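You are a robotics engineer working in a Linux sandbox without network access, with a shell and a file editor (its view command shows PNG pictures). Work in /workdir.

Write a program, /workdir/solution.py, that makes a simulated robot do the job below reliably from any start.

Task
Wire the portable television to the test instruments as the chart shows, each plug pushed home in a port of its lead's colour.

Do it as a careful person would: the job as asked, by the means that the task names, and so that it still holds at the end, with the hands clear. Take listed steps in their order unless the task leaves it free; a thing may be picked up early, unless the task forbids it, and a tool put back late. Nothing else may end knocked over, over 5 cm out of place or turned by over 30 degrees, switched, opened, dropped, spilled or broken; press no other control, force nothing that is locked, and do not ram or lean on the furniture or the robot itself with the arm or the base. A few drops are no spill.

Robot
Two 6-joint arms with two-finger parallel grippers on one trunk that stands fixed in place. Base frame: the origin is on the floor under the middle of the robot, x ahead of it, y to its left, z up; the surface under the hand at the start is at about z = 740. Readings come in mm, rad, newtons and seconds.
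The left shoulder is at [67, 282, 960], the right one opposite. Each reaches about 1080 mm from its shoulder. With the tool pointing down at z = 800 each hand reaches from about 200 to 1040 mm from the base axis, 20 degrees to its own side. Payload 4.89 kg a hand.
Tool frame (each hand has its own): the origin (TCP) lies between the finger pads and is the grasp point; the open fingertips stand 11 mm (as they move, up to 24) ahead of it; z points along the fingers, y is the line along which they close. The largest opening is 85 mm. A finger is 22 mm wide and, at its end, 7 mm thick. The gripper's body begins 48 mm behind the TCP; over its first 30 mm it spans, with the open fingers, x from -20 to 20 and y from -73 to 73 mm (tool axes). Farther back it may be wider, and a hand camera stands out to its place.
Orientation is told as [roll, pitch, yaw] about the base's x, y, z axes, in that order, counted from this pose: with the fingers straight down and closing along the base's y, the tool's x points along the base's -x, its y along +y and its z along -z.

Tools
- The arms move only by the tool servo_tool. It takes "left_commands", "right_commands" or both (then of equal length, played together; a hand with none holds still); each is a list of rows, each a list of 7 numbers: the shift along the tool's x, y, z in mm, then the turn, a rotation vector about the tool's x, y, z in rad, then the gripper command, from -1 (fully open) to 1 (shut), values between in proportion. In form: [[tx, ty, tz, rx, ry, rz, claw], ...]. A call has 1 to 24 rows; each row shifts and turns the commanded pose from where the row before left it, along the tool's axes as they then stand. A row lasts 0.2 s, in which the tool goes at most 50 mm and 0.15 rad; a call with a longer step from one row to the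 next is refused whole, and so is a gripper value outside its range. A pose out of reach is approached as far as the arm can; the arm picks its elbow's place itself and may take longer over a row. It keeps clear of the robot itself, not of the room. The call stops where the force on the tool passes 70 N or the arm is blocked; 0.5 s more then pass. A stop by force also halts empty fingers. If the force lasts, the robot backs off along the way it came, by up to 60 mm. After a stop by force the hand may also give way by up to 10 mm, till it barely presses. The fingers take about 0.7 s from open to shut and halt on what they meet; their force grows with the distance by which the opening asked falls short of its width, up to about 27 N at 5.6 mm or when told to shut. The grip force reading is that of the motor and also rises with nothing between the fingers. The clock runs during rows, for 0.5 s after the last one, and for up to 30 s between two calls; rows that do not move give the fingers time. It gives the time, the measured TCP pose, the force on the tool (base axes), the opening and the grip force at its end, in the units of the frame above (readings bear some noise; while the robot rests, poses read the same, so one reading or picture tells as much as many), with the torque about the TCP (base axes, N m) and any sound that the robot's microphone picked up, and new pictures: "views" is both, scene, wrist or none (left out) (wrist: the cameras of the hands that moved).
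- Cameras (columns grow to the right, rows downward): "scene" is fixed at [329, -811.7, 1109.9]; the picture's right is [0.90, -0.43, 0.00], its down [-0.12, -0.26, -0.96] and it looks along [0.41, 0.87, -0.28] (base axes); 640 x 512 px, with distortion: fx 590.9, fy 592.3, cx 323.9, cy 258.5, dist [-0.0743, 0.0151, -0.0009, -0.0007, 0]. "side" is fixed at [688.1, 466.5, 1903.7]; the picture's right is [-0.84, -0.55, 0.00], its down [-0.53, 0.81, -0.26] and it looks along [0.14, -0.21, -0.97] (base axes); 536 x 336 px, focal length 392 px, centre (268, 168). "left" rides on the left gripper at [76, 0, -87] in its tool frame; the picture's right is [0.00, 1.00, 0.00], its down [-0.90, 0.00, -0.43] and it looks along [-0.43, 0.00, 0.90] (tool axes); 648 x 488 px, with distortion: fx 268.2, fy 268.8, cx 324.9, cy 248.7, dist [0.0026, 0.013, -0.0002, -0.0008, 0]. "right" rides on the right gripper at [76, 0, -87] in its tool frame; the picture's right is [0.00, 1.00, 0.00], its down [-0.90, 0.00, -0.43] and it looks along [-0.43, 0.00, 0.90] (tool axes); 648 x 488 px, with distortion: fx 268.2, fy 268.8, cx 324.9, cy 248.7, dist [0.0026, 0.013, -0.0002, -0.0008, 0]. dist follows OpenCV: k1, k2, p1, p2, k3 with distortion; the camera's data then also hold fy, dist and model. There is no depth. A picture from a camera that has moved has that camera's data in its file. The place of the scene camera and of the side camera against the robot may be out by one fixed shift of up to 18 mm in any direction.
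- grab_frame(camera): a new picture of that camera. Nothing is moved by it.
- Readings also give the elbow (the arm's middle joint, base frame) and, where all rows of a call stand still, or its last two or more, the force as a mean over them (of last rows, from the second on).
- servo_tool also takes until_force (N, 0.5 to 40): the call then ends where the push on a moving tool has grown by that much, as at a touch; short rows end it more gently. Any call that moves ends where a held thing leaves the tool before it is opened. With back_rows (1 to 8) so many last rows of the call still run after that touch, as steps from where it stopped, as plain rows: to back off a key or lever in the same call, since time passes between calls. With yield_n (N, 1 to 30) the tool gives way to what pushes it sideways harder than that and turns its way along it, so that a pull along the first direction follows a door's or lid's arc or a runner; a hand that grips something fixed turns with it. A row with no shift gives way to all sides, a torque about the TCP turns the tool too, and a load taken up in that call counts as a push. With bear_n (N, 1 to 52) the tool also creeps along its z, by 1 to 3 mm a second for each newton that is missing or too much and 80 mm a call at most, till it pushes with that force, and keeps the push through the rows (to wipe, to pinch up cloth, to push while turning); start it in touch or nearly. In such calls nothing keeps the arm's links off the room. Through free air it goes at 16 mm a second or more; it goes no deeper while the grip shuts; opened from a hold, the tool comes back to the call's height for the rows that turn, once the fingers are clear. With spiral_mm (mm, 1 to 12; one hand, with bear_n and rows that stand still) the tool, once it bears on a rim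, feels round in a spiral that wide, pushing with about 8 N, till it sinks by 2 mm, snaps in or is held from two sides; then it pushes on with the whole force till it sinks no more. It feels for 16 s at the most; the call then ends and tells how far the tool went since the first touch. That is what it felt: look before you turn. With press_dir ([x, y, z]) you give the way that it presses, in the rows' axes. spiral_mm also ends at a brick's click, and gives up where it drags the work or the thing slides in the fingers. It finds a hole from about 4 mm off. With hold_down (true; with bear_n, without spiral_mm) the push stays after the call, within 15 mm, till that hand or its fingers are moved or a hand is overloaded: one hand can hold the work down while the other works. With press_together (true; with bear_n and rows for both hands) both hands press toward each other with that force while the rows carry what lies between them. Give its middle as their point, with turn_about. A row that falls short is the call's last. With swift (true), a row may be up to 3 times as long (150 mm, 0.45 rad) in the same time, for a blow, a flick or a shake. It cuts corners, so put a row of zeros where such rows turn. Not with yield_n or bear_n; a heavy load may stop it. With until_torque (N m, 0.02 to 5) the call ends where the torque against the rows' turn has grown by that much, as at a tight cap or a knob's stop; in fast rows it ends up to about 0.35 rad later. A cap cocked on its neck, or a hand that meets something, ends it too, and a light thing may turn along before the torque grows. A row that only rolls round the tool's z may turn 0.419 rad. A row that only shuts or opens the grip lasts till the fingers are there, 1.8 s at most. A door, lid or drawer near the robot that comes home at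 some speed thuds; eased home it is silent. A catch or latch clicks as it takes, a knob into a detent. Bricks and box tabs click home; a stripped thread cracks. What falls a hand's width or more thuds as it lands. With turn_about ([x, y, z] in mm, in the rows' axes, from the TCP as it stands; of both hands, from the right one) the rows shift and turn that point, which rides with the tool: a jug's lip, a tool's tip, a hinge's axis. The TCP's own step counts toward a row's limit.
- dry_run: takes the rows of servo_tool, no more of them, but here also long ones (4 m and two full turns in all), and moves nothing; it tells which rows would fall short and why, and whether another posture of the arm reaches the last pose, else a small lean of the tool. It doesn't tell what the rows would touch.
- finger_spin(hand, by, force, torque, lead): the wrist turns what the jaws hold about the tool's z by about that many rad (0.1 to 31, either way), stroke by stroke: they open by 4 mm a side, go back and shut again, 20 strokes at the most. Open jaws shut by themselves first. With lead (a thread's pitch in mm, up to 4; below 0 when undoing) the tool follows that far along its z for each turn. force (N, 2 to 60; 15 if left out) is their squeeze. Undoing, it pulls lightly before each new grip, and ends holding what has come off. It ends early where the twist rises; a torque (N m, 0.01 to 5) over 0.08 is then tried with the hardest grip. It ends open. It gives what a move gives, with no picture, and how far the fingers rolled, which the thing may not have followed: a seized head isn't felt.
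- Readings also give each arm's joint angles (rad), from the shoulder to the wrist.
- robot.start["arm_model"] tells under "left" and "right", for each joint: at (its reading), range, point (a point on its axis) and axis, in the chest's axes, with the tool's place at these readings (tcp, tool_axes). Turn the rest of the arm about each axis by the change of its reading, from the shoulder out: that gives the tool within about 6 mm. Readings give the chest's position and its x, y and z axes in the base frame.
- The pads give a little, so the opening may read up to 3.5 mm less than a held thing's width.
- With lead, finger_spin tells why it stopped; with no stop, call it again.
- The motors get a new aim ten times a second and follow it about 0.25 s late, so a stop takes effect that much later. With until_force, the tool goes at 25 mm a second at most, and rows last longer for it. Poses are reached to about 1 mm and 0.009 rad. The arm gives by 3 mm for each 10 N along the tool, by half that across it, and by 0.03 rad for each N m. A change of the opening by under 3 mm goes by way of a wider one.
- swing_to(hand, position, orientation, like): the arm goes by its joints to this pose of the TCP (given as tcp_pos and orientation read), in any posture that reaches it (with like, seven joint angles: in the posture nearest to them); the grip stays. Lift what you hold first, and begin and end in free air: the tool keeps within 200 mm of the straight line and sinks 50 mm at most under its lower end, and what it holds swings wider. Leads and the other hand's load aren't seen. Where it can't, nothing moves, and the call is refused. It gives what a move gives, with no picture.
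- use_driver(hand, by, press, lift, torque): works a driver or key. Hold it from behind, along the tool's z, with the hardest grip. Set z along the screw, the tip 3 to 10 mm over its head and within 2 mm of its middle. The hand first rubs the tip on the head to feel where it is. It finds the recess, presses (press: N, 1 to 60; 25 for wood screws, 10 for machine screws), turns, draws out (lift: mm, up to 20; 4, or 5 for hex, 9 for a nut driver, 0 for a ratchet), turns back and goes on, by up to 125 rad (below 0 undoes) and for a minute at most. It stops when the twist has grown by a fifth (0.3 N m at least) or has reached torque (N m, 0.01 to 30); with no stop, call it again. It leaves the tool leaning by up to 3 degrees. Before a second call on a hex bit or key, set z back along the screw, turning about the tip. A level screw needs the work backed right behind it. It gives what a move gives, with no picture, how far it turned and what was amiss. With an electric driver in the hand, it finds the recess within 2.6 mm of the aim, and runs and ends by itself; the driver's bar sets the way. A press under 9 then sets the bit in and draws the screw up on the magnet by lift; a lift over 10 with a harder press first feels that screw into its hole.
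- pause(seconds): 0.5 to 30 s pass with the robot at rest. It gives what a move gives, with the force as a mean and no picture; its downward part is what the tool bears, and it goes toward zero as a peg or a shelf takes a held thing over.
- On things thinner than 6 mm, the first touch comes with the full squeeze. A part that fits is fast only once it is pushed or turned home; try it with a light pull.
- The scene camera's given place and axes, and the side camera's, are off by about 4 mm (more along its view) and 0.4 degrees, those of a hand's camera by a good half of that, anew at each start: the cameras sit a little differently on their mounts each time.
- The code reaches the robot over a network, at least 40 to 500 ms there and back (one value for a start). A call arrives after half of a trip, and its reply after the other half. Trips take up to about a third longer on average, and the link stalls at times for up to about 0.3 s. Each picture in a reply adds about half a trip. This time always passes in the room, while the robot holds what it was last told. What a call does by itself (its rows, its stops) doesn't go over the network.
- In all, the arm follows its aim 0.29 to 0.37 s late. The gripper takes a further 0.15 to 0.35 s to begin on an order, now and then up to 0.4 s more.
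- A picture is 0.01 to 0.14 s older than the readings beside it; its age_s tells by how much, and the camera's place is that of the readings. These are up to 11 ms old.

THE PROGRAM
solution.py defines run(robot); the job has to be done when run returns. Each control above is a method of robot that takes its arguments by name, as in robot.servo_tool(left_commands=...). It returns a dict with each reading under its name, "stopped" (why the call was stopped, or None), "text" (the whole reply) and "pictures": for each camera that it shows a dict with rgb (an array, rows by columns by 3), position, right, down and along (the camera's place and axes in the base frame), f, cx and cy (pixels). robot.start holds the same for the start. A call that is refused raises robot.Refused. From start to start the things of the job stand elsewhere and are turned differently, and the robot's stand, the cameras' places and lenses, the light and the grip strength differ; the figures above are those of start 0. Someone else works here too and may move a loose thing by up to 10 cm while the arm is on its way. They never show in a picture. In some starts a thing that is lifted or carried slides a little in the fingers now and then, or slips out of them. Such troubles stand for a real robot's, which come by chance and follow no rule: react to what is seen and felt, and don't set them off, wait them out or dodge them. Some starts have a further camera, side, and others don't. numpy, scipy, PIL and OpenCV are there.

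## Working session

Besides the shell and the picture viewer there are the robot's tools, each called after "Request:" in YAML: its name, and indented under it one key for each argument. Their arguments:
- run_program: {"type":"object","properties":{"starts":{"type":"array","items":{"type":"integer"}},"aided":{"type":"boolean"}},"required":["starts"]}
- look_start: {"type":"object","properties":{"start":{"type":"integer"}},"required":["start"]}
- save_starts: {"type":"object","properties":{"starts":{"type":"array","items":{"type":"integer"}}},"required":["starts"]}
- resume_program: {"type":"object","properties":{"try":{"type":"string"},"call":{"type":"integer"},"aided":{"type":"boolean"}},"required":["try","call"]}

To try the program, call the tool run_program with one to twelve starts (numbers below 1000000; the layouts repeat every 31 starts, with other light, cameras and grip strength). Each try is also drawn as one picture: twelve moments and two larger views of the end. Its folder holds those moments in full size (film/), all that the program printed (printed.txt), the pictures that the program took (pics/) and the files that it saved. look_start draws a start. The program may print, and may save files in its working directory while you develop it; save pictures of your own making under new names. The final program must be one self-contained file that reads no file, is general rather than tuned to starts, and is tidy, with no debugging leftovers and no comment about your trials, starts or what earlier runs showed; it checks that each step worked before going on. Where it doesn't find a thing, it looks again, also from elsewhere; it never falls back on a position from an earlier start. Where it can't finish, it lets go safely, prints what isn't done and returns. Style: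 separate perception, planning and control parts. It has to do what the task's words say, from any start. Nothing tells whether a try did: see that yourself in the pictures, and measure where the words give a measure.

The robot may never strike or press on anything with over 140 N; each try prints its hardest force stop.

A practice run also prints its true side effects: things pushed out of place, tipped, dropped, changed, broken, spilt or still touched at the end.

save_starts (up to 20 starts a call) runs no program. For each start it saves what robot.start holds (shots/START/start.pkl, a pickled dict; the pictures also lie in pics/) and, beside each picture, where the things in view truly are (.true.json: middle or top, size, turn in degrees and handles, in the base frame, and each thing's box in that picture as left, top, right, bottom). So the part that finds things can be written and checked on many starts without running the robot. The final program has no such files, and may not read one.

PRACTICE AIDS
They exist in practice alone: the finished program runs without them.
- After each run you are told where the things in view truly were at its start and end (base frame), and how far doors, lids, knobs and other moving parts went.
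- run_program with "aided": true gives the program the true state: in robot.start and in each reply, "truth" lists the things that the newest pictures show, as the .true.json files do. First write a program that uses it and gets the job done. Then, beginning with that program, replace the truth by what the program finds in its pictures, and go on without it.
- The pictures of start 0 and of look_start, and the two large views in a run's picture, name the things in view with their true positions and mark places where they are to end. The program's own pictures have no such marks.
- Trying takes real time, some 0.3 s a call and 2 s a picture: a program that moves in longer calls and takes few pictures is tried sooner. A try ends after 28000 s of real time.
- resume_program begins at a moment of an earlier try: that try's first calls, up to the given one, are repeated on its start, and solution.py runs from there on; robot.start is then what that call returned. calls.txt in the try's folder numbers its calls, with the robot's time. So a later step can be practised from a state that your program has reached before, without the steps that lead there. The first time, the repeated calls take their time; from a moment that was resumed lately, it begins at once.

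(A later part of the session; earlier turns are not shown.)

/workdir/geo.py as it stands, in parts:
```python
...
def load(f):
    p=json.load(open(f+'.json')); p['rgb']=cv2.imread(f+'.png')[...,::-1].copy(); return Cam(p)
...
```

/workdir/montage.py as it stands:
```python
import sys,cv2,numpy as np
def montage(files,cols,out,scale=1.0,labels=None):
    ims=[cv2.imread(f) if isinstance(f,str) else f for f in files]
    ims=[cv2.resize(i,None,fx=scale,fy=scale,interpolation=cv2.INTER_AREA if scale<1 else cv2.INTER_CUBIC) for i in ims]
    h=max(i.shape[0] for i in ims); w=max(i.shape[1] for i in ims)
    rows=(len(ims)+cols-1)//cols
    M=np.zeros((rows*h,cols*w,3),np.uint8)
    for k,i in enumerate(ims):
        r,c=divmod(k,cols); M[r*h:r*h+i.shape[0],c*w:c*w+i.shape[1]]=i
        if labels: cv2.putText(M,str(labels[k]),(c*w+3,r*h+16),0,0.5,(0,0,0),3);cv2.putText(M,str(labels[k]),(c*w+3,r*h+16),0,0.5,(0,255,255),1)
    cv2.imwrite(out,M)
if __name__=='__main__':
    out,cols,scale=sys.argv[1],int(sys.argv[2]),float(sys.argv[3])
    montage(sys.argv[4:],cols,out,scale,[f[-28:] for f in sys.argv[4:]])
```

View /workdir/v/a.png

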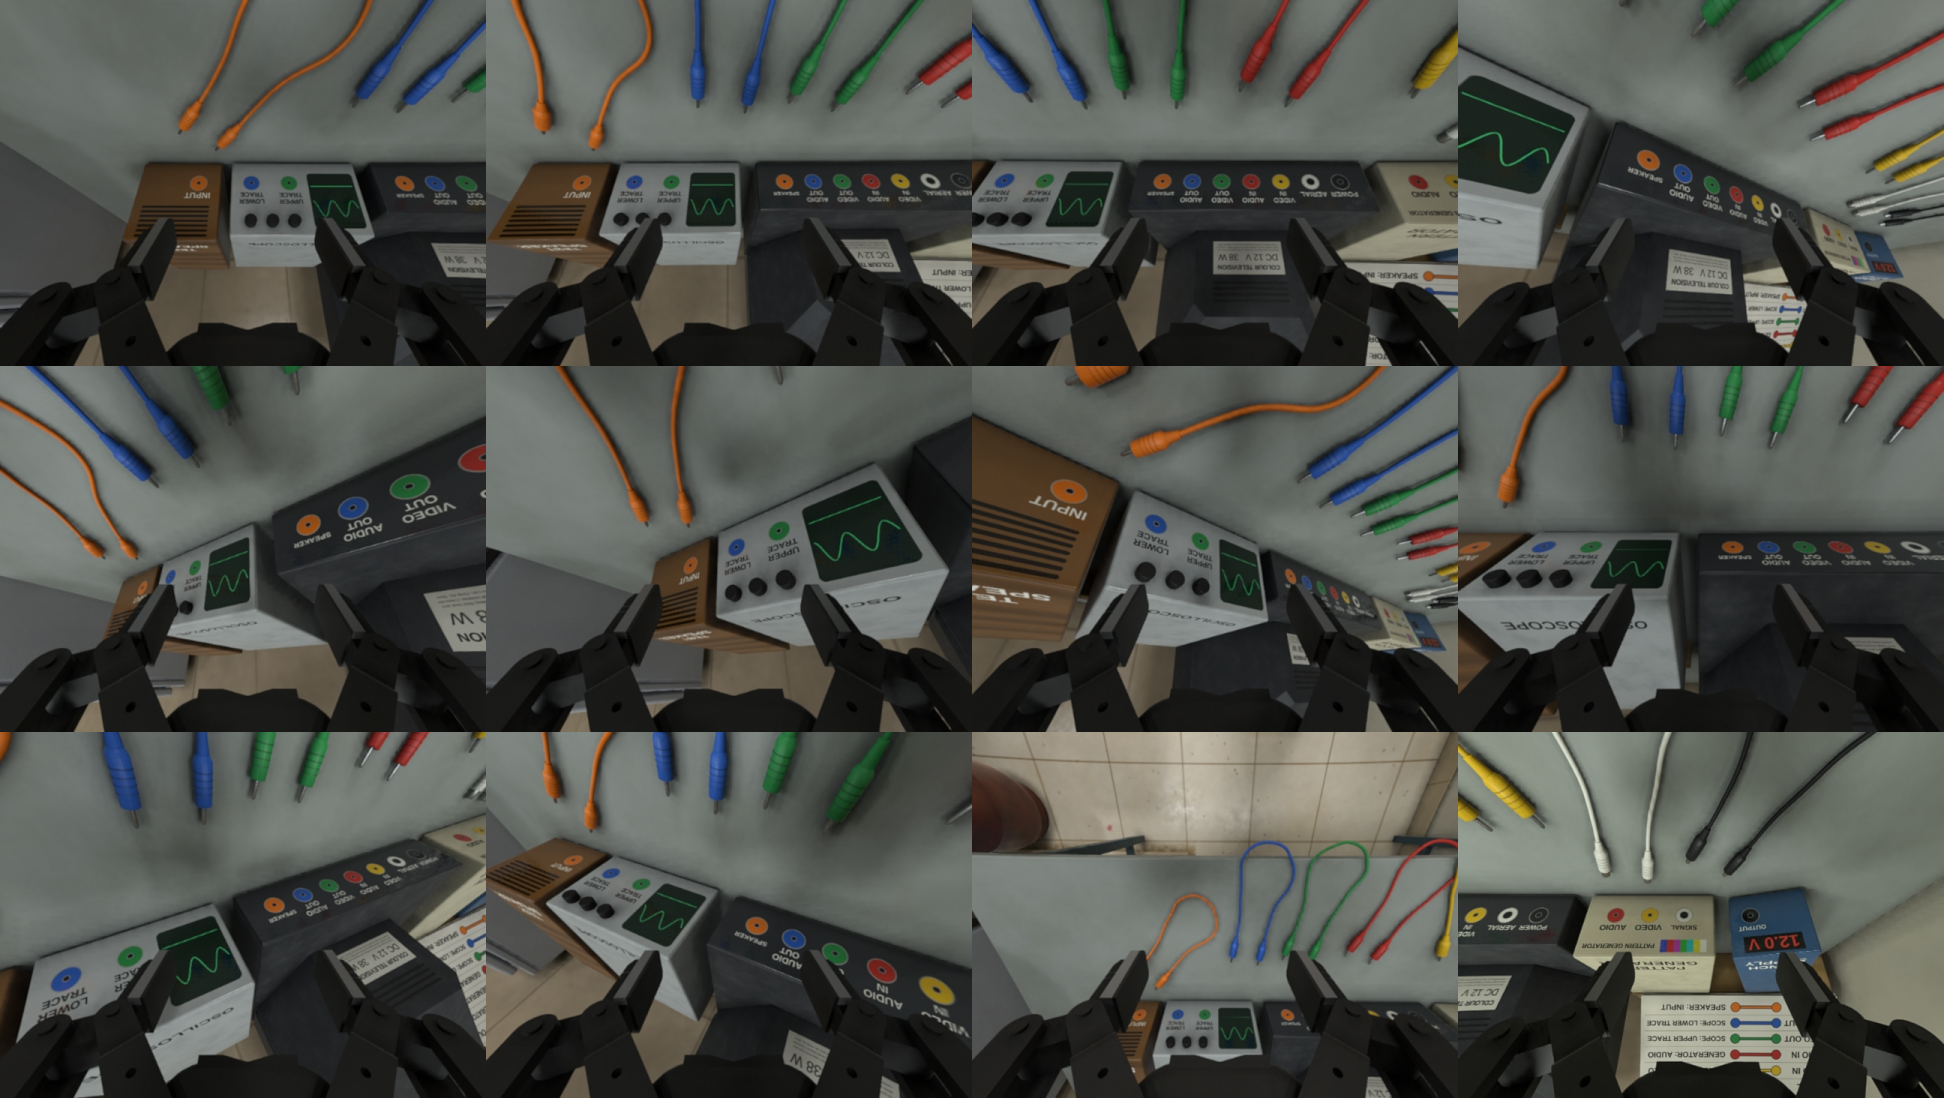

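```bash
cd /workdir; mkdir -p src; cat > src/a_head.py <<'E'
"""Wire the television to the test instruments: each lead joins the two ports of its colour.

Lengths are in mm and angles in rad, in the robot's base frame, unless a name says otherwise.
The parts: geometry, perception, planning, control, and the job that joins them.
"""
from dataclasses import dataclass, field

import cv2
import numpy as np
from scipy import ndimage, optimize
from scipy.spatial.transform import Rotation

# ----------------------------------------------------------------------------------------------
# What is known of the robot and of the things
# ----------------------------------------------------------------------------------------------
BENCH_Z = 740.0
PORT_HEIGHT = 32.0
PORT_RADIUS = 11.3
COLOURS = ("black", "white", "yellow", "red", "green", "blue", "orange")
HANDS = ("left", "right")
UP = np.array([0.0, 0.0, 1.0])
TOOL_DOWN = np.diag([-1.0, 1.0, -1.0])
CAMERA_PLACE = np.array([76.0, 0.0, -87.0])
CAMERA_SIGHT = np.array([-0.43, 0.0, 0.903])
E
cat > src/b_geom.py <<'E'


# ----------------------------------------------------------------------------------------------
# Geometry
# ----------------------------------------------------------------------------------------------
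def heading(yaw):
    """The level unit vector that points this way."""
    return np.array([np.cos(yaw), np.sin(yaw), 0.0])


def beside(yaw):
    """The level unit vector to the left of this heading."""
    return np.array([-np.sin(yaw), np.cos(yaw), 0.0])


def wrap(angle):
    return (angle + np.pi) % (2 * np.pi) - np.pi


def turn(vector):
    return Rotation.from_rotvec(vector).as_matrix()


def tool_axes(lean, yaw=0.0, roll=0.0):
    """The tool's axes with the fingers leaning forward from straight down, facing this way."""
    return turn(yaw * UP) @ turn([roll, 0, 0]) @ turn([0, -lean, 0]) @ TOOL_DOWN


class Camera:
    """One picture and the camera that took it. mount corrects how the camera sits on the hand."""

    def __init__(self, picture, hand=None, mount=None):
        self.rgb = picture["rgb"]
        self.hand = hand
        self.told_place = np.array(picture["position"], float)
        self.told_axes = np.array([picture["right"], picture["down"], picture["along"]], float)
        self.focal = np.array([picture["f"], picture.get("fy", picture["f"])], float)
        self.centre = np.array([picture["cx"], picture["cy"]], float)
        self.dist = np.array(picture.get("dist", np.zeros(5)), float)
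        self.set_mount(np.zeros(6) if mount is None else mount)

    def set_mount(self, mount):
        self.place = self.told_place + mount[:3] @ self.told_axes
        self.axes = turn(mount[3:]) @ self.told_axes

    def project(self, points):
        """Pixels of these points; those behind the camera land far outside the picture."""
        q = (np.asarray(points, float) - self.place) @ self.axes.T
        depth = np.maximum(q[..., 2], 1e-3)
        x, y = np.clip(q[..., 0] / depth, -3, 3), np.clip(q[..., 1] / depth, -3, 3)
        k1, k2, p1, p2, k3 = self.dist
        r2 = x * x + y * y
        gain = 1 + r2 * (k1 + r2 * (k2 + r2 * k3))
        u = x * gain + 2 * p1 * x * y + p2 * (r2 + 2 * x * x)
        v = y * gain + 2 * p2 * x * y + p1 * (r2 + 2 * y * y)
        return np.stack([u, v], -1) * self.focal + self.centre

    def rays(self, pixels):
        """Unit directions through these pixels."""
        pixels = np.asarray(pixels, float)
        matrix = np.array([[self.focal[0], 0, self.centre[0]],
                           [0, self.focal[1], self.centre[1]], [0, 0, 1]])
        flat = cv2.undistortPoints(pixels.reshape(-1, 1, 2), matrix, self.dist).reshape(-1, 2)
        rays = np.c_[flat, np.ones(len(flat))] @ self.axes
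        rays /= np.linalg.norm(rays, axis=1, keepdims=True)
        return rays.reshape(pixels.shape[:-1] + (3,))

    def sample(self, points, image=None):
        """The picture's values at a grid of points (rows by columns by 3)."""
        pixels = self.project(points).astype(np.float32)
        image = self.rgb.astype(np.float32) if image is None else image
        return cv2.remap(image, pixels[..., 0], pixels[..., 1], cv2.INTER_LINEAR)

    def shows(self, points, margin=4):
        """Which points lie in the picture and clear of the open gripper."""
        pixels = self.project(points)
        height, width = self.rgb.shape[:2]
        u, v = pixels[..., 0], pixels[..., 1]
        inside = (u > margin) & (u < width - margin) & (v > margin) & (v < height - margin)
        x, y = np.moveaxis((pixels - self.centre) / self.focal, -1, 0)
        return inside & ((y < 0.10) | ((np.abs(x) < 0.26) & (y < 0.55)))


def grid(origin, across, down, columns, rows):
    """Points of a plane: origin + column * across + row * down."""
    return (np.asarray(origin, float) + np.asarray(columns, float)[None, :, None] * across
            + np.asarray(rows, float)[:, None, None] * down)
E
cat > src/c_ports.py <<'E'


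# ----------------------------------------------------------------------------------------------
# Perception: the ports
# ----------------------------------------------------------------------------------------------
@dataclass
class Port:
    centre: np.ndarray
    yaw: float = 0.0
    colour: str = None
    strength: float = 0.0


def ring_score(image, radius):
    """For each pixel, how fully edges run along a circle of this radius about it (0 to 1)."""
    image = cv2.GaussianBlur(np.sqrt(np.maximum(image, 0) + 8), (0, 0), 0.6)
    gx = cv2.Sobel(image, cv2.CV_32F, 1, 0) / 8
    gy = cv2.Sobel(image, cv2.CV_32F, 0, 1) / 8
    xx, yy, xy = [cv2.GaussianBlur(p.sum(2), (0, 0), 0.8) for p in (gx * gx, gy * gy, gx * gy)]
    power = xx + yy + 0.012
    reach = int(radius + 3)
    y, x = np.mgrid[-reach:reach + 1, -reach:reach + 1]
    ring = np.exp(-0.5 * ((np.hypot(x, y) - radius) / 0.8) ** 2)
    ring /= ring.sum()
    twice = 2 * np.arctan2(y, x)
    return (cv2.filter2D((xx - yy) / power, -1, ring * np.cos(twice))
            + cv2.filter2D(2 * xy / power, -1, ring * np.sin(twice)))


def spot_ports(cameras):
    """Rough places of the round ports on the upright panels that face the robot."""
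    xs, ys = np.arange(720.0, 1060.0, 2.0), np.arange(-650.0, 650.0)
    heights = np.arange(15.0, -16.0, -1.0)
    total, count = np.zeros((2, len(xs), len(ys)))
    for camera in cameras:
        image = camera.rgb.astype(np.float32)
        for row, x in enumerate(xs):
            points = grid([x, 0, BENCH_Z + PORT_HEIGHT], beside(0), UP, ys, heights)
            sight = points[15] - camera.place
            seen = camera.shows(points[3]) & camera.shows(points[-4])
            seen &= np.abs(sight[:, 1]) < 0.8 * sight[:, 0]
            if seen.any():
                first, last = np.flatnonzero(seen)[[0, -1]] + [-15, 16]
                span = slice(max(first, 0), last)
                score = ring_score(camera.sample(points[:, span], image), PORT_RADIUS)
                score = ndimage.maximum_filter1d(score[13:18].max(0), 5)
                total[row, span] += score * seen[span]
                count[row] += seen
    score = ndimage.gaussian_filter(total / np.maximum(count, 1), 1.0)
    peaks = (score == ndimage.maximum_filter(score, (25, 41))) & (score > 0.3)
    return [Port(np.array([xs[i], ys[j], BENCH_Z + PORT_HEIGHT]), strength=score[i, j])
            for i, j in zip(*np.nonzero(peaks))]


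@dataclass
class Sighting:
    """A port in one picture: its centre, and the ends of two half axes of its disc, in pixels."""
    camera: Camera
    pixel: np.ndarray
    outline: np.ndarray
    inside: np.ndarray
    around: np.ndarray
    roundness: float


def sight_port(camera, port, search=6.0):
    """Finds the port near where it is expected and fits its outline. None if it doesn't show."""
    side = beside(port.yaw)
    sight = port.centre - camera.place
    distance = np.linalg.norm(sight)
    rim = port.centre + 13 * np.array([side, -side, UP, -UP])
    if sight @ heading(port.yaw) < 0.5 * distance or distance > 380 or not camera.shows(rim).all():
        return None
    image = camera.rgb.astype(np.float32)
    steps = np.arange(-np.ceil(search) - 15, np.ceil(search) + 16)
    score = ring_score(camera.sample(grid(port.centre, side, UP, steps, steps), image), PORT_RADIUS)
    score[np.hypot(steps[:, None], steps[None]) > search] = 0
    row, column = np.unravel_index(score.argmax(), score.shape)
    if score[row, column] < 0.3:
        return None

    angles = np.linspace(0, 2 * np.pi, 72, endpoint=False)
    radii = np.arange(8.0, 13.01, 0.25)
    circle = np.stack([np.cos(angles), np.sin(angles)], 1)
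    terms = np.c_[circle, np.cos(2 * angles), np.sin(2 * angles)]
    lighting = np.c_[np.ones(len(angles)), circle]
    fit = np.array([steps[column], steps[row], 0.0, 0.0])
    image = np.sqrt(image + 8)

    def disc(radii):
        stretch = np.eye(2) + np.array([[fit[2], fit[3]], [fit[3], -fit[2]]]) / PORT_RADIUS
        flat = fit[:2] + radii[None, :, None] * (circle @ stretch)[:, None, :]
        return port.centre + flat[..., :1] * side + flat[..., 1:] * UP

    for _ in range(8):
        polar = camera.sample(disc(radii), image)
        profile = np.median(polar, axis=0)
        slope = np.gradient(profile, radii, axis=0)
        slope -= slope.mean(0)
        error = polar - profile
        error -= error.mean(1, keepdims=True)
        shift = -(error * slope).sum((1, 2)) / max((slope ** 2).sum(), 1e-9)
        weight = np.ones(len(angles))
        for _ in range(4):
            step = np.linalg.lstsq(terms * weight[:, None], shift * weight, rcond=None)[0]
            weight = 1 / np.sqrt(1 + ((shift - terms @ step) / 0.15) ** 2)
        fit += np.clip(step, -0.8, 0.8)
    polar = polar - polar.mean(1, keepdims=True)
    profile = polar.mean(0)
    likeness = (polar * profile).sum((1, 2)) / np.sqrt(
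        (polar ** 2).sum((1, 2)) * (profile ** 2).sum() + 1e-9)
    roundness = float(np.mean(likeness > 0.7))
    if roundness < 0.7 or np.abs(fit[2:]).max() > 2.5:
        return None
    centre = port.centre + fit[0] * side + fit[1] * UP
    outline = camera.project(disc(np.array([PORT_RADIUS]))[::6, 0])
    inside = np.median(camera.sample(disc(np.array([7.0, 8.0, 9.0]))).reshape(-1, 3), axis=0)
    around = np.median(camera.sample(disc(np.array([14.0, 15.0]))).reshape(-1, 3), axis=0)
    return Sighting(camera, camera.project(centre), outline, inside, around, roundness)


def adjust(ports, sightings, mounts=None):
    """Moves the ports, and the cameras' mounts if given, to agree with the sightings.

    sightings holds one list for each port. Returns the misfit in pixels.
    """
    hands = list(mounts or ())
    cameras = {s.camera for seen in sightings for s in seen}
    start = np.concatenate([p.centre for p in ports] + [mounts[h] for h in hands])
    looseness = np.array([3.0, 3.0, 3.0, 0.005, 0.005, 0.005])

    def unpack(values):
        for k, hand in enumerate(hands):
            mounts[hand] = values[3 * len(ports) + 6 * k:][:6].copy()
        for camera in cameras:
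            if camera.hand in hands:
                camera.set_mount(mounts[camera.hand])
        for k, port in enumerate(ports):
            port.centre = values[3 * k:3 * k + 3].copy()

    def misfit(values):
        unpack(values)
        parts = [s.camera.project(p.centre) - s.pixel for p, seen in zip(ports, sightings) for s in seen]
        parts.append(0.02 * (values - start)[:3 * len(ports)])
        return np.concatenate(parts + [0.3 * mounts[h] / looseness for h in hands])

    scale = np.concatenate([np.ones(3 * len(ports))] + [looseness / 3 for _ in hands])
    result = optimize.least_squares(misfit, start, loss="soft_l1", f_scale=0.5, x_scale=scale)
    errors = misfit(result.x)[:2 * sum(map(len, sightings))]
    return float(np.sqrt(np.mean(errors ** 2)))


def facing_of(port, sightings):
    """The heading into the panel for which the port's outline is roundest in all sightings."""
    yaws = np.radians(np.arange(-30, 30.1, 0.25))
    normals = np.stack([heading(y) for y in yaws])
    cost = np.zeros(len(yaws))
    for s in sightings:
        centre_ray, rays = s.camera.rays(s.pixel), s.camera.rays(s.outline)
        centre = centre_ray * np.linalg.norm(port.centre - s.camera.place)
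        points = rays[None] * ((normals @ centre)[:, None] / (normals @ rays.T))[..., None]
        radii = np.linalg.norm(points - centre, axis=2)
        cost += np.log(1 + (radii.std(1) / radii.mean(1) / 0.015) ** 2)
    return float(yaws[cost.argmin()])
E
cat > t1.py <<'E'
import pickle,time,sys
for f in ('a_head','b_geom','c_ports'): exec(open(f'src/{f}.py').read())
np.set_printoptions(precision=2,suppress=True,linewidth=200)
for s in (0,4,10):
    L=pickle.load(open(f'runs/003_start{s}/log.pkl','rb'))
    cams=[Camera(p,h) for r in L for h,p in r['pictures'].items()]
    t=time.time()
    ports=spot_ports([cams[i] for i in (0,1,2,11,12,13)])
    ports.sort(key=lambda p:p.centre[1])
    print(time.time()-t,[(int(p.centre[0]),int(p.centre[1]),round(float(p.strength),2)) for p in ports])
    mounts={h:np.zeros(6) for h in HANDS}
    for it,search in enumerate((8,4,3)):
        S=[[x for x in (sight_port(c,p,search) for c in cams) if x] for p in ports]
        ports=[p for p,x in zip(ports,S) if len(x)>1]; S=[x for x in S if len(x)>1]
        e=adjust(ports,S,mounts)
        for p,x in zip(ports,S): p.yaw=facing_of(p,x)
        print(it,e,{h:np.r_[m[:3],m[3:]*1000] for h,m in mounts.items()},time.time()-t)
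    for p,x in zip(ports,S): print(p.centre,'%.1f'%np.degrees(p.yaw),len(x),np.median([a.inside for a in x],0).astype(int),np.median([a.around for a in x],0).astype(int))
    if s==0:
      for k,c in enumerate(cams):
        r=[a.camera.project(p.centre)-a.pixel for p,x in zip(ports,S) for a in x if a.camera is c]
        if r: print(k,len(r),np.mean(r,0),np.std(r,0),end=' | ')
      print()
E
python3 t1.py
```

```text
4.135422945022583 [(890, -340, 0.96), (790, -330, 0.31), (766, -301, 0.32), (890, -271, 0.97), (1030, -269, 0.93), (1034, -223, 0.65), (890, -221, 0.98), (886, -186, 0.48), (1030, -183, 0.55), (886, -144, 0.47), (966, -144, 0.42), (1038, -143, 0.39), (888, -67, 0.96), (958, -45, 0.32), (888, -28, 0.95), (960, 4, 0.33), (888, 11, 0.95), (886, 50, 0.95), (888, 90, 0.95), (950, 99, 0.34), (888, 128, 0.96), (764, 139, 0.32), (888, 167, 0.94), (874, 270, 0.97), (1052, 271, 0.43), (980, 280, 0.31), (874, 315, 0.96), (966, 335, 0.61), (1058, 339, 0.4), (966, 358, 0.62), (876, 360, 0.89), (1050, 364, 0.34), (882, 449, 0.96), (990, 451, 0.42), (920, 471, 0.36)]
0 0.19014613107633058 {'left': array([-2.73,  2.75, -3.5 ,  2.25,  1.24,  4.71]), 'right': array([ 0.84, -0.19, -4.67,  0.61,  1.07,  2.48])} 6.846560001373291
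1 0.18991578429475223 {'left': array([-2.75,  2.76, -3.49,  2.22,  1.12,  4.71]), 'right': array([ 0.81, -0.18, -4.68,  0.62,  0.99,  2.46])} 8.323253631591797
2 0.19000816510586593 {'left': array([-2.74,  2.76, -3.49,  2.22,  1.12,  4.71]), 'right': array([ 0.82, -0.18, -4.68,  0.62,  0.99,  2.46])} 9.667111873626709
[ 885.65 -339.73  775.39] 0.0 4 [243 122  28] [137  90  45]
[ 885.47 -270.    775.37] 0.5 5 [ 58 110 190] [205 200 182]
[ 885.63 -220.04  775.18] 0.2 7 [ 65 173  82] [213 209 189]
[884.74 -67.29 775.75] 0.0 9 [251 146  43] [67 63 59]
[884.7  -28.37 775.71] 0.0 9 [ 64 117 195] [66 65 62]
[884.67  10.53 775.63] 0.0 10 [ 64 166  81] [63 63 58]
[884.76  49.36 775.56] 0.0 8 [205  62  48] [62 60 57]
[884.66  88.46 775.47] 0.2 8 [231 203  58] [58 59 58]
[884.66 127.36 775.52] 0.0 8 [233 237 224] [57 59 57]
[884.68 166.4  775.45] 0.0 9 [35 36 34] [53 55 54]
[874.12 266.79 775.43] 0.0 10 [159  44  33] [171 166 135]
[873.89 311.81 775.43] 0.2 7 [169 140  25] [151 146 117]
[873.79 356.82 775.44] 0.0 6 [145 145 129] [130 125  98]
[881.61 445.91 775.37] -1.0 4 [22 24 22] [38 60 79]
0 5 [ 0.11 -0.11] [0.11 0.03] | 1 8 [0.1  0.18] [0.12 0.04] | 2 9 [-0.32 -0.14] [0.23 0.06] | 3 4 [ 0.29 -0.24] [0.13 0.04] | 4 4 [-0.25  0.24] [0.16 0.09] | 5 3 [0.08 0.18] [0.05 0.01] | 6 3 [ 0.07 -0.18] [0.05 0.03] | 7 3 [0.12 0.2 ] [0.01 0.05] | 8 5 [-0.19 -0.1 ] [0.07 0.08] | 9 3 [0.35 0.06] [0.17 0.06] | 11 6 [-0.05 -0.01] [0.03 0.03] | 12 10 [ 0.06 -0.04] [0.07 0.08] | 13 10 [0.1  0.07] [0.22 0.06] | 14 6 [ 0.22 -0.14] [0.03 0.1 ] | 15 5 [-0.23  0.17] [0.06 0.03] | 16 4 [ 0.15 -0.06] [0.07 0.08] | 17 4 [-0.06 -0.09] [0.03 0.01] | 18 2 [-0.09 -0.02] [0.01 0.03] | 19 4 [ 0.08 -0.05] [0.03 0.02] | 20 6 [-0.32  0.16] [0.04 0.04] | 
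4.113192319869995 [(858, -437, 0.32), (894, -395, 0.96), (986, -364, 0.31), (1032, -351, 0.82), (890, -324, 0.93), (1034, -306, 0.86), (892, -273, 0.95), (1036, -262, 0.88), (960, -257, 0.32), (886, -237, 0.49), (1050, -230, 0.31), (926, -228, 0.34), (972, -213, 0.35), (886, -195, 0.49), (890, -117, 0.93), (892, -79, 0.95), (962, -43, 0.32), (892, -39, 0.94), (774, -37, 0.31), (892, 1, 0.95), (964, 1, 0.34), (892, 41, 0.96), (892, 79, 0.98), (960, 86, 0.32), (744, 117, 0.35), (892, 119, 0.94), (960, 137, 0.31), (754, 143, 0.3), (878, 213, 0.97), (992, 219, 0.33), (1058, 246, 0.44), (752, 258, 0.3), (878, 258, 0.95), (974, 301, 0.47), (878, 303, 0.88), (1012, 363, 0.39), (892, 391, 0.94), (996, 419, 0.68), (990, 444, 0.59)]
0 0.2534499703293837 {'left': array([-2.3 , -0.55, -6.67,  4.29,  1.44,  2.8 ]), 'right': array([-1.12,  0.17,  0.07, -2.9 , -4.94,  3.37])} 7.136988401412964
1 0.26122463481002917 {'left': array([-2.48, -0.53, -6.67,  4.25,  0.73,  2.64]), 'right': array([-0.95,  0.22,  0.  , -3.08, -4.38,  3.43])} 8.741126298904419
2 0.2613866599273041 {'left': array([-2.48, -0.53, -6.67,  4.25,  0.72,  2.64]), 'right': array([-0.95,  0.22,  0.  , -3.08, -4.37,  3.43])} 10.164404392242432
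[ 884.64 -390.17  777.17] -0.2 2 [135  72  27] [74 55 33]
[ 884.92 -320.53  776.64] 0.0 4 [34 56 98] [95 98 93]
[ 885.27 -270.52  776.22] 0.0 6 [35 79 42] [93 96 90]
[ 884.88 -117.43  776.64] 0.0 10 [123  65  23] [33 34 32]
[884.72 -78.43 776.83] 0.0 9 [29 53 91] [33 35 32]
[884.64 -39.55 776.87] 0.0 9 [31 77 40] [31 33 30]
[885.04  -0.43 776.59] 0.0 9 [101  36  28] [36 36 33]
[885.01  38.61 776.53] 0.0 8 [126 102  30] [37 38 34]
[885.03  77.67 776.39] -0.2 10 [133 133 119] [38 40 37]
[884.99 116.72 776.54] -0.2 9 [31 32 29] [38 38 36]
[871.46 210.45 776.62] 0.2 10 [102  36  29] [109 106  85]
[871.   255.43 776.68] 0.5 11 [119  97  26] [107 104  83]
[870.79 300.27 776.6 ] 0.2 7 [124 123 110] [108 104  83]
[885.24 387.54 776.53] -0.2 5 [27 29 26] [36 52 63]
4.158658742904663 [(892, -342, 0.96), (784, -330, 0.34), (806, -298, 0.4), (890, -271, 0.96), (1038, -266, 0.87), (890, -220, 0.97), (1040, -220, 0.64), (884, -185, 0.49), (1040, -179, 0.47), (886, -144, 0.48), (1006, -144, 0.34), (968, -143, 0.4), (1046, -142, 0.42), (890, -68, 0.97), (956, -45, 0.33), (890, -28, 0.96), (960, 3, 0.33), (890, 12, 0.95), (888, 50, 0.95), (890, 89, 0.97), (962, 98, 0.4), (890, 129, 0.98), (960, 144, 0.33), (890, 169, 0.95), (1008, 247, 0.32), (888, 270, 0.93), (888, 314, 0.94), (772, 353, 0.34), (1000, 354, 0.58), (890, 361, 0.88), (756, 407, 0.3), (996, 424, 0.34), (892, 448, 0.94), (1030, 454, 0.37), (1008, 477, 0.39), (844, 496, 0.32)]
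0 0.19497884353954473 {'left': array([-1.57,  0.28,  1.51, -0.91,  3.4 ,  2.15]), 'right': array([-1.43, -1.8 , -0.2 ,  5.53, -3.79,  0.46])} 6.925610542297363
1 0.1913619098875314 {'left': array([-1.55,  0.3 ,  1.53, -1.12,  3.48,  2.28]), 'right': array([-1.41, -1.77, -0.2 ,  5.44, -3.76,  0.5 ])} 8.087045192718506
2 0.19132183961127996 {'left': array([-1.55,  0.3 ,  1.53, -1.11,  3.48,  2.27]), 'right': array([-1.41, -1.78, -0.2 ,  5.45, -3.76,  0.5 ])} 9.024343252182007
[ 886.51 -340.69  775.43] 0.0 4 [141  75  24] [78 55 33]
[ 885.51 -270.44  775.51] 0.2 5 [ 32  59 114] [105 109 107]
[ 885.68 -220.43  775.47] 0.5 7 [34 90 47] [106 110 108]
[885.06 -67.53 775.96] 0.0 9 [146  77  26] [34 35 35]
[885.13 -28.5  775.88] 0.0 9 [ 32  60 112] [33 36 37]
[885.13  10.46 775.89] 0.0 8 [36 92 50] [36 39 38]
[885.13  49.34 775.8 ] 0.0 8 [123  43  36] [41 41 41]
[885.13  88.55 775.74] 0.2 8 [157 134  32] [41 43 41]
[885.05 127.48 775.78] -0.2 8 [168 170 156] [41 44 42]
[885.11 166.58 775.76] 0.0 9 [28 30 28] [39 41 40]
[884.99 266.61 775.87] -0.2 10 [109  37  29] [121 119  95]
[884.82 311.51 775.92] -0.2 7 [128 105  29] [114 112  90]
[884.84 356.49 776.01] -0.2 6 [126 127 113] [110 108  86]
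[886.02 444.15 775.91] 14.0 5 [24 26 24] [37 56 75]
```

```bash
cd /workdir; cat > base2.py <<'E'
import pickle,time
def fmt(v,n=1): return '['+' '.join(f'{x:.{n}f}' for x in v)+']'
class Bot:
    def __init__(s,robot):
        s.r=robot; s.last=robot.start; s.claw={'left':-1,'right':-1}; s.log=[]; s.f=open('log.txt','w')
        s.cmd={h:s.pose(h) for h in HANDS}; s.n=0
    def pose(s,h): return np.array(s.last[h+'_tcp_pos'],float), Rotation.from_euler('xyz',s.last[h+'_orientation']).as_matrix()@TOOL_DOWN
    def say(s,*a): print(*a,file=s.f,flush=True)
    def rows(s,h,p,R,claw=None,step=40,rstep=0.13):
        p0,R0_=s.cmd[h]
        if claw is not None: s.claw[h]=claw
        rv=Rotation.from_matrix(R0_.T@R).as_rotvec()
        n=max(1,int(np.ceil(max(np.linalg.norm(p-p0)/step,np.linalg.norm(rv)/rstep))))
        out=[];Rc=R0_
        for i in range(n):
            out.append([*(Rc.T@(p-p0)/n),*(rv/n),s.claw[h]]); Rc=Rc@turn(rv/n)
        s.cmd[h]=(np.array(p,float),R)
        return [[float(x) for x in r] for r in out]
    def call(s,h,rows,tag='',**kw):
        kw.setdefault('views','none')
        s.last=L=s.r.servo_tool(**{h+'_commands':rows},**kw); s.n+=1
        p,R=s.pose(h)
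        s.say(s.n,tag,h[0],'t',L['time_s'],fmt(p),'e',fmt(p-s.cmd[h][0]),fmt(1000*Rotation.from_matrix(R@s.cmd[h][1].T).as_rotvec(),0),'F',fmt(L[h+'_ft_force']),'o',L[h+'_opening'],L[h+'_grip_force'],L['stopped'] or '',
          [l for l in L['text'].split('\n') if not l.startswith(('left_','right_','time_s','chest','left joints','right joints'))] or '',
          [(t['name'][:3],t['centre'],t['yaw'],t['tilt']) for t in L.get('truth',[]) if t['name']==getattr(s,'watch',None)] or '')
        s.log.append(dict(L,tag=tag))
        return L
    def move(s,h,p,R,claw=None,step=40,still=0,**kw):
        rows=s.rows(h,np.array(p,float),R,claw,step)+[[0,0,0,0,0,0,s.claw[h]]]*still
        while len(rows)>24:
            s.call(h,rows[:24]); rows=rows[24:]
        return s.call(h,rows,**kw)
    def hold(s,h,n=2,claw=None,**kw):
        if claw is not None: s.claw[h]=claw
        return s.call(h,[[0,0,0,0,0,0,s.claw[h]]]*n,**kw)
    def save(s): pickle.dump(s.log,open('log.pkl','wb'))
def claw_for(mm): return 1-2*mm/85.
E
cat src/a_head.py src/b_geom.py base2.py > solution.py; cat >> solution.py <<'E'
def run(robot):
    b=Bot(robot); h='right'; b.watch='green plug'
    lean=np.radians(20)
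    yaw=np.radians(-31); c=np.array([797,-67,746.5])
    R=tool_axes(lean,yaw)
    body=c-heading(yaw)*(-21.5+13+15)
    tip=np.array([body[0],body[1],740+1.5+11*np.sin(lean)])
    tcp=tip-R[:,2]*23.5
    b.move(h,tcp+UP*50,R,claw_for(32))
    b.hold(h,2,views='wrist',tag='above')
    b.hold(h,2)
    b.move(h,tcp+UP*6,R,step=15)
    b.hold(h,2)
    b.move(h,tcp-UP*6,R,until_force=4,step=3,tag='touch table')
    b.hold(h,2)
    b.cmd[h]=(b.pose(h)[0],R)
    b.move(h,b.cmd[h][0]+UP*1.5,R,tag='up')
    b.hold(h,2,views='wrist')
    b.hold(h,1,claw=1,tag='shut')
    b.hold(h,2,views='wrist')
    g=b.pose(h)[0]
    off=R.T@(c+heading(yaw)*21.5-g)
    b.say('tip in tool',off)
    b.move(h,b.cmd[h][0]+UP*35,R,step=15,views='wrist',tag='lift')
    port=np.array([884.7,10.5,775.5]); R=tool_axes(lean,0)
    b.move(h,port-heading(0)*15-R@off,R,step=15,still=2,views='both',tag='pre')
    b.move(h,port-heading(0)*3-R@off,R,step=15,still=2,views='wrist',tag='pre')
    for k in range(11):
        b.move(h,b.cmd[h][0]+heading(0)*2,R,still=3,tag='in')
        if abs(b.last[h+'_ft_force'][0])>25: break
    b.hold(h,2,views='both')
    b.hold(h,1,claw=claw_for(22),tag='open')
    b.hold(h,2,views='wrist')
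    b.move(h,b.cmd[h][0]+np.array([-15,0,40]),R,step=15,still=1,views='both',tag='up')
    b.move(h,[700,-50,900],tool_axes(0.1),claw=-1,still=1,views='both',tag='up')
    b.save()
E
```

```text
(no output)
```

Request:
run_program:
  starts: [0]
  aided: true

```text
start 0: the program ran to its end; ended at 45 s after 30 calls; force stops 0; side effects: none; picture: runs/004_start0/film.png
truly, at the start (base frame, mm): black test lead middle [676.0, 376.0, 745.0]; black plug middle [762.0, 424.0, 747.0], turned 128.0 degrees; black plug middle [793.0, 384.0, 746.0], turned 92.0 degrees; white test lead middle [698.0, 287.0, 743.0]; white plug middle [817.0, 280.0, 746.0], turned -104.0 degrees; white plug middle [797.0, 236.0, 746.0], turned -103.0 degrees; yellow test lead middle [665.0, 129.0, 743.0]; yellow plug middle [763.0, 190.0, 746.0], turned -72.0 degrees; yellow plug middle [783.0, 147.0, 746.0], turned -70.0 degrees; red test lead middle [649.0, 83.0, 744.0]; red plug middle [766.0, 88.0, 747.0], turned -96.0 degrees; red plug middle [758.0, 42.0, 746.0], turned -100.0 degrees; green test lead middle [687.0, -29.0, 743.0]; green plug middle [797.0, -67.0, 746.0], turned -121.0 degrees; green plug middle [773.0, -108.0, 746.0], turned -121.0 degrees; blue test lead middle [653.0, -193.0, 743.0]
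truly, at the end (base frame, mm): black test lead middle [676.0, 376.0, 745.0]; black plug middle [762.0, 424.0, 747.0], turned 128.0 degrees; black plug middle [793.0, 384.0, 746.0], turned 92.0 degrees; white test lead middle [698.0, 287.0, 743.0]; white plug middle [817.0, 280.0, 746.0], turned -104.0 degrees; white plug middle [797.0, 236.0, 746.0], turned -103.0 degrees; yellow test lead middle [665.0, 129.0, 743.0]; yellow plug middle [763.0, 190.0, 747.0], turned -72.0 degrees; yellow plug middle [783.0, 147.0, 747.0], turned -70.0 degrees; red test lead middle [649.0, 83.0, 744.0]; red plug middle [766.0, 88.0, 747.0], turned -96.0 degrees; red plug middle [758.0, 42.0, 747.0], turned -100.0 degrees; green test lead middle [734.0, 4.0, 752.0]; green plug middle [878.0, 11.0, 776.0], turned -90.0 degrees; green plug middle [775.0, -112.0, 747.0], turned -137.0 degrees; blue test lead middle [653.0, -193.0, 743.0]
```

```bash
cd /workdir; d=$(ls -d runs/* | tail -1); cat $d/log.txt; python3 montage.py v/a.png 4 0.75 $(ls $d/pics/*right.png | tail -n +2) $(ls $d/pics/*scene.png | tail -n 2)
```

```text
1  r t 2.5 [783.8 -59.3 817.4] e [-0.7 0.2 0.1] [-0 4 -3] F [0.5 0.2 0.8] o 32.5 0.0   [('gre', [797.0, -67.0, 746.0], -121.0, 90), ('gre', [773.0, -108.0, 746.0], -121.0, 90)]
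2 above r t 3.7 [783.9 -59.6 817.7] e [-0.6 -0.1 0.4] [1 2 -2] F [0.2 -0.9 0.6] o 32.5 0.1   [('gre', [797.0, -67.0, 746.0], -121.0, 90), ('gre', [773.0, -108.0, 746.0], -121.0, 90)]
3  r t 4.8 [783.9 -59.6 817.6] e [-0.6 -0.1 0.3] [1 2 -2] F [0.7 -0.6 0.1] o 32.5 0.1   [('gre', [797.0, -67.0, 746.0], -121.0, 90), ('gre', [773.0, -108.0, 746.0], -121.0, 90)]
4  r t 6.2 [784.9 -60.0 773.8] e [0.4 -0.5 0.5] [1 2 -2] F [0.9 -0.2 0.6] o 32.5 0.0   [('gre', [797.0, -67.0, 746.0], -121.0, 90), ('gre', [773.0, -108.0, 746.0], -121.0, 90)]
5  r t 7.3 [784.9 -60.0 773.6] e [0.4 -0.5 0.3] [1 2 -2] F [0.6 0.7 0.8] o 32.5 0.0   [('gre', [797.0, -67.0, 746.0], -121.0, 90), ('gre', [773.0, -108.0, 746.0], -121.0, 90)]
6 touch table r t 8.9 [785.2 -59.9 765.8] e [0.7 -0.4 4.5] [1 2 -2] F [-0.2 0.2 0.8] o 32.5 0.1 stopped in row 4 (right hand): the force on the tool changed by as much as was asked; the commanded pose now lies on the row's line, as far along as the tool got ["stopped in row 4 (right hand): the force on the tool changed by as much as was asked; the commanded pose now lies on the row's line, as far along as the tool got"] [('gre', [797.0, -67.0, 746.0], -121.0, 90), ('gre', [773.0, -108.0, 746.0], -121.0, 90)]
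7  r t 10.0 [785.2 -59.9 765.9] e [0.7 -0.4 4.6] [1 2 -2] F [0.3 -0.5 -0.1] o 32.5 0.1   [('gre', [797.0, -67.0, 746.0], -121.0, 90), ('gre', [773.0, -108.0, 746.0], -121.0, 90)]
8 up r t 11.0 [785.1 -59.9 766.7] e [-0.1 0.0 -0.7] [1 2 -2] F [-1.0 -0.4 0.5] o 32.5 0.1   [('gre', [797.0, -67.0, 746.0], -121.0, 90), ('gre', [773.0, -108.0, 746.0], -121.0, 90)]
9  r t 12.1 [785.2 -59.9 766.8] e [0.0 0.0 -0.6] [1 2 -2] F [-0.4 0.3 -0.8] o 32.5 0.0   [('gre', [797.0, -67.0, 746.0], -121.0, 90), ('gre', [773.0, -108.0, 746.0], -121.0, 90)]
10 shut r t 13.7 [785.2 -59.9 766.7] e [0.0 0.0 -0.7] [1 2 -2] F [-1.0 0.6 -0.3] o 12.9 27.1   [('gre', [797.0, -67.0, 747.0], -121.0, 90), ('gre', [773.0, -108.0, 746.0], -121.0, 90)]
11  r t 14.8 [785.2 -59.9 766.7] e [0.0 0.0 -0.7] [1 2 -2] F [0.4 1.1 -1.4] o 12.9 27.0   [('gre', [797.0, -67.0, 747.0], -121.0, 90), ('gre', [773.0, -108.0, 746.0], -121.0, 90)]
tip in tool [-2.62354152e+01 -8.43855105e-03  3.10453012e+01]
12 lift r t 16.3 [784.9 -59.8 802.4] e [-0.3 0.1 0.0] [2 -0 -0] F [0.5 0.2 0.0] o 12.9 26.9   [('gre', [797.0, -67.0, 782.0], -121.0, 90), ('gre', [772.0, -108.0, 747.0], -121.0, 90)]
13 pre r t 18.7 [834.2 10.4 795.0] e [-0.2 -0.1 -0.7] [4 -2 -3] F [-0.2 -0.5 0.7] o 12.9 26.2   [('gre', [848.0, 11.0, 775.0], -90.0, 90), ('gre', [774.0, -110.0, 747.0], -127.0, 90)]
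14 pre r t 20.1 [845.9 10.9 795.8] e [-0.5 0.4 0.1] [4 -2 -3] F [-0.6 0.2 -0.3] o 12.9 26.1   [('gre', [860.0, 11.0, 776.0], -90.0, 90), ('gre', [774.0, -110.0, 747.0], -131.0, 90)]
15 in r t 21.7 [848.1 11.0 796.0] e [-0.3 0.5 0.3] [4 -2 -3] F [1.0 -0.1 -0.3] o 12.9 26.7   [('gre', [862.0, 11.0, 776.0], -90.0, 90), ('gre', [774.0, -111.0, 747.0], -132.0, 90)]
16 in r t 23.2 [850.2 11.1 795.7] e [-0.2 0.6 0.0] [4 -2 -3] F [0.2 0.1 0.0] o 12.9 26.7   [('gre', [864.0, 11.0, 776.0], -90.0, 90), ('gre', [774.0, -111.0, 747.0], -132.0, 90)]
17 in r t 24.8 [852.0 10.8 795.4] e [-0.4 0.3 -0.3] [2 0 -4] F [-0.9 -0.5 0.7] o 12.9 26.8   [('gre', [866.0, 11.0, 776.0], -90.0, 91), ('gre', [774.0, -111.0, 747.0], -132.0, 90)]
18 in r t 26.3 [853.7 10.9 795.6] e [-0.7 0.4 -0.1] [3 2 -4] F [-3.6 -0.9 -0.5] o 12.9 27.1   [('gre', [868.0, 11.0, 776.0], -90.0, 91), ('gre', [775.0, -111.0, 747.0], -133.0, 90)]
19 in r t 27.8 [855.8 10.8 795.8] e [-0.6 0.3 0.1] [3 2 -4] F [-2.8 -1.3 -1.3] o 12.9 27.3   [('gre', [870.0, 11.0, 776.0], -90.0, 91), ('gre', [775.0, -111.0, 747.0], -134.0, 90)]
20 in r t 29.3 [856.9 10.8 795.6] e [-1.5 0.3 -0.1] [1 2 -5] F [-4.3 -1.4 -0.3] o 12.9 26.3   [('gre', [871.0, 11.0, 776.0], -90.0, 91), ('gre', [775.0, -111.0, 747.0], -134.0, 90)]
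21 in r t 30.9 [858.0 10.9 795.9] e [-2.4 0.4 0.2] [4 5 -3] F [-7.7 -0.5 0.2] o 12.9 27.0   [('gre', [872.0, 11.0, 776.0], -90.0, 90), ('gre', [775.0, -111.0, 747.0], -135.0, 90)]
22 in r t 32.4 [859.3 10.7 795.6] e [-3.1 0.2 -0.1] [2 7 -4] F [-11.8 -2.6 1.6] o 12.9 26.8   [('gre', [873.0, 11.0, 776.0], -90.0, 90), ('gre', [775.0, -112.0, 747.0], -135.0, 90)]
23 in r t 33.9 [861.8 10.7 795.9] e [-2.6 0.2 0.2] [2 4 -2] F [-9.0 -0.8 2.0] o 12.9 26.5  ['heard: snap'] [('gre', [876.0, 11.0, 776.0], -90.0, 91), ('gre', [775.0, -112.0, 747.0], -136.0, 90)]
24 in r t 35.5 [863.5 10.8 795.6] e [-2.9 0.3 -0.1] [2 5 -4] F [-11.3 -2.9 2.6] o 12.9 26.9   [('gre', [877.0, 11.0, 776.0], -90.0, 91), ('gre', [775.0, -112.0, 747.0], -137.0, 90)]
25 in r t 37.0 [863.7 10.9 795.8] e [-4.7 0.4 0.1] [0 11 -5] F [-15.5 -3.7 1.8] o 12.9 26.9   [('gre', [878.0, 11.0, 776.0], -90.0, 90), ('gre', [775.0, -112.0, 747.0], -137.0, 90)]
26  r t 38.1 [863.7 10.9 795.8] e [-4.7 0.4 0.1] [0 11 -5] F [-15.1 -4.1 1.6] o 12.9 26.8   [('gre', [878.0, 11.0, 776.0], -90.0, 90), ('gre', [775.0, -112.0, 747.0], -137.0, 90)]
27 open r t 40.0 [863.7 10.9 795.8] e [-4.7 0.4 0.1] [0 12 -5] F [0.4 0.1 -0.1] o 21.5 0.0   [('gre', [878.0, 11.0, 776.0], -90.0, 90), ('gre', [775.0, -112.0, 747.0], -137.0, 90)]
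28  r t 41.1 [863.7 10.9 795.8] e [-4.7 0.4 0.1] [0 12 -5] F [-0.2 0.2 0.1] o 21.5 0.1   [('gre', [878.0, 11.0, 776.0], -90.0, 90), ('gre', [775.0, -112.0, 747.0], -137.0, 90)]
29 up r t 42.7 [853.6 10.9 835.0] e [0.2 0.4 -0.7] [3 0 4] F [0.2 -0.1 -0.4] o 21.5 0.0   [('gre', [878.0, 11.0, 776.0], -90.0, 90), ('gre', [775.0, -112.0, 747.0], -137.0, 90)]
30 up r t 44.8 [699.4 -49.1 899.4] e [-0.6 0.9 -0.6] [4 -4 2] F [0.5 0.0 -0.3] o 85.2 0.0   [('gre', [878.0, 11.0, 776.0], -90.0, 90), ('gre', [775.0, -112.0, 747.0], -137.0, 90)]
```

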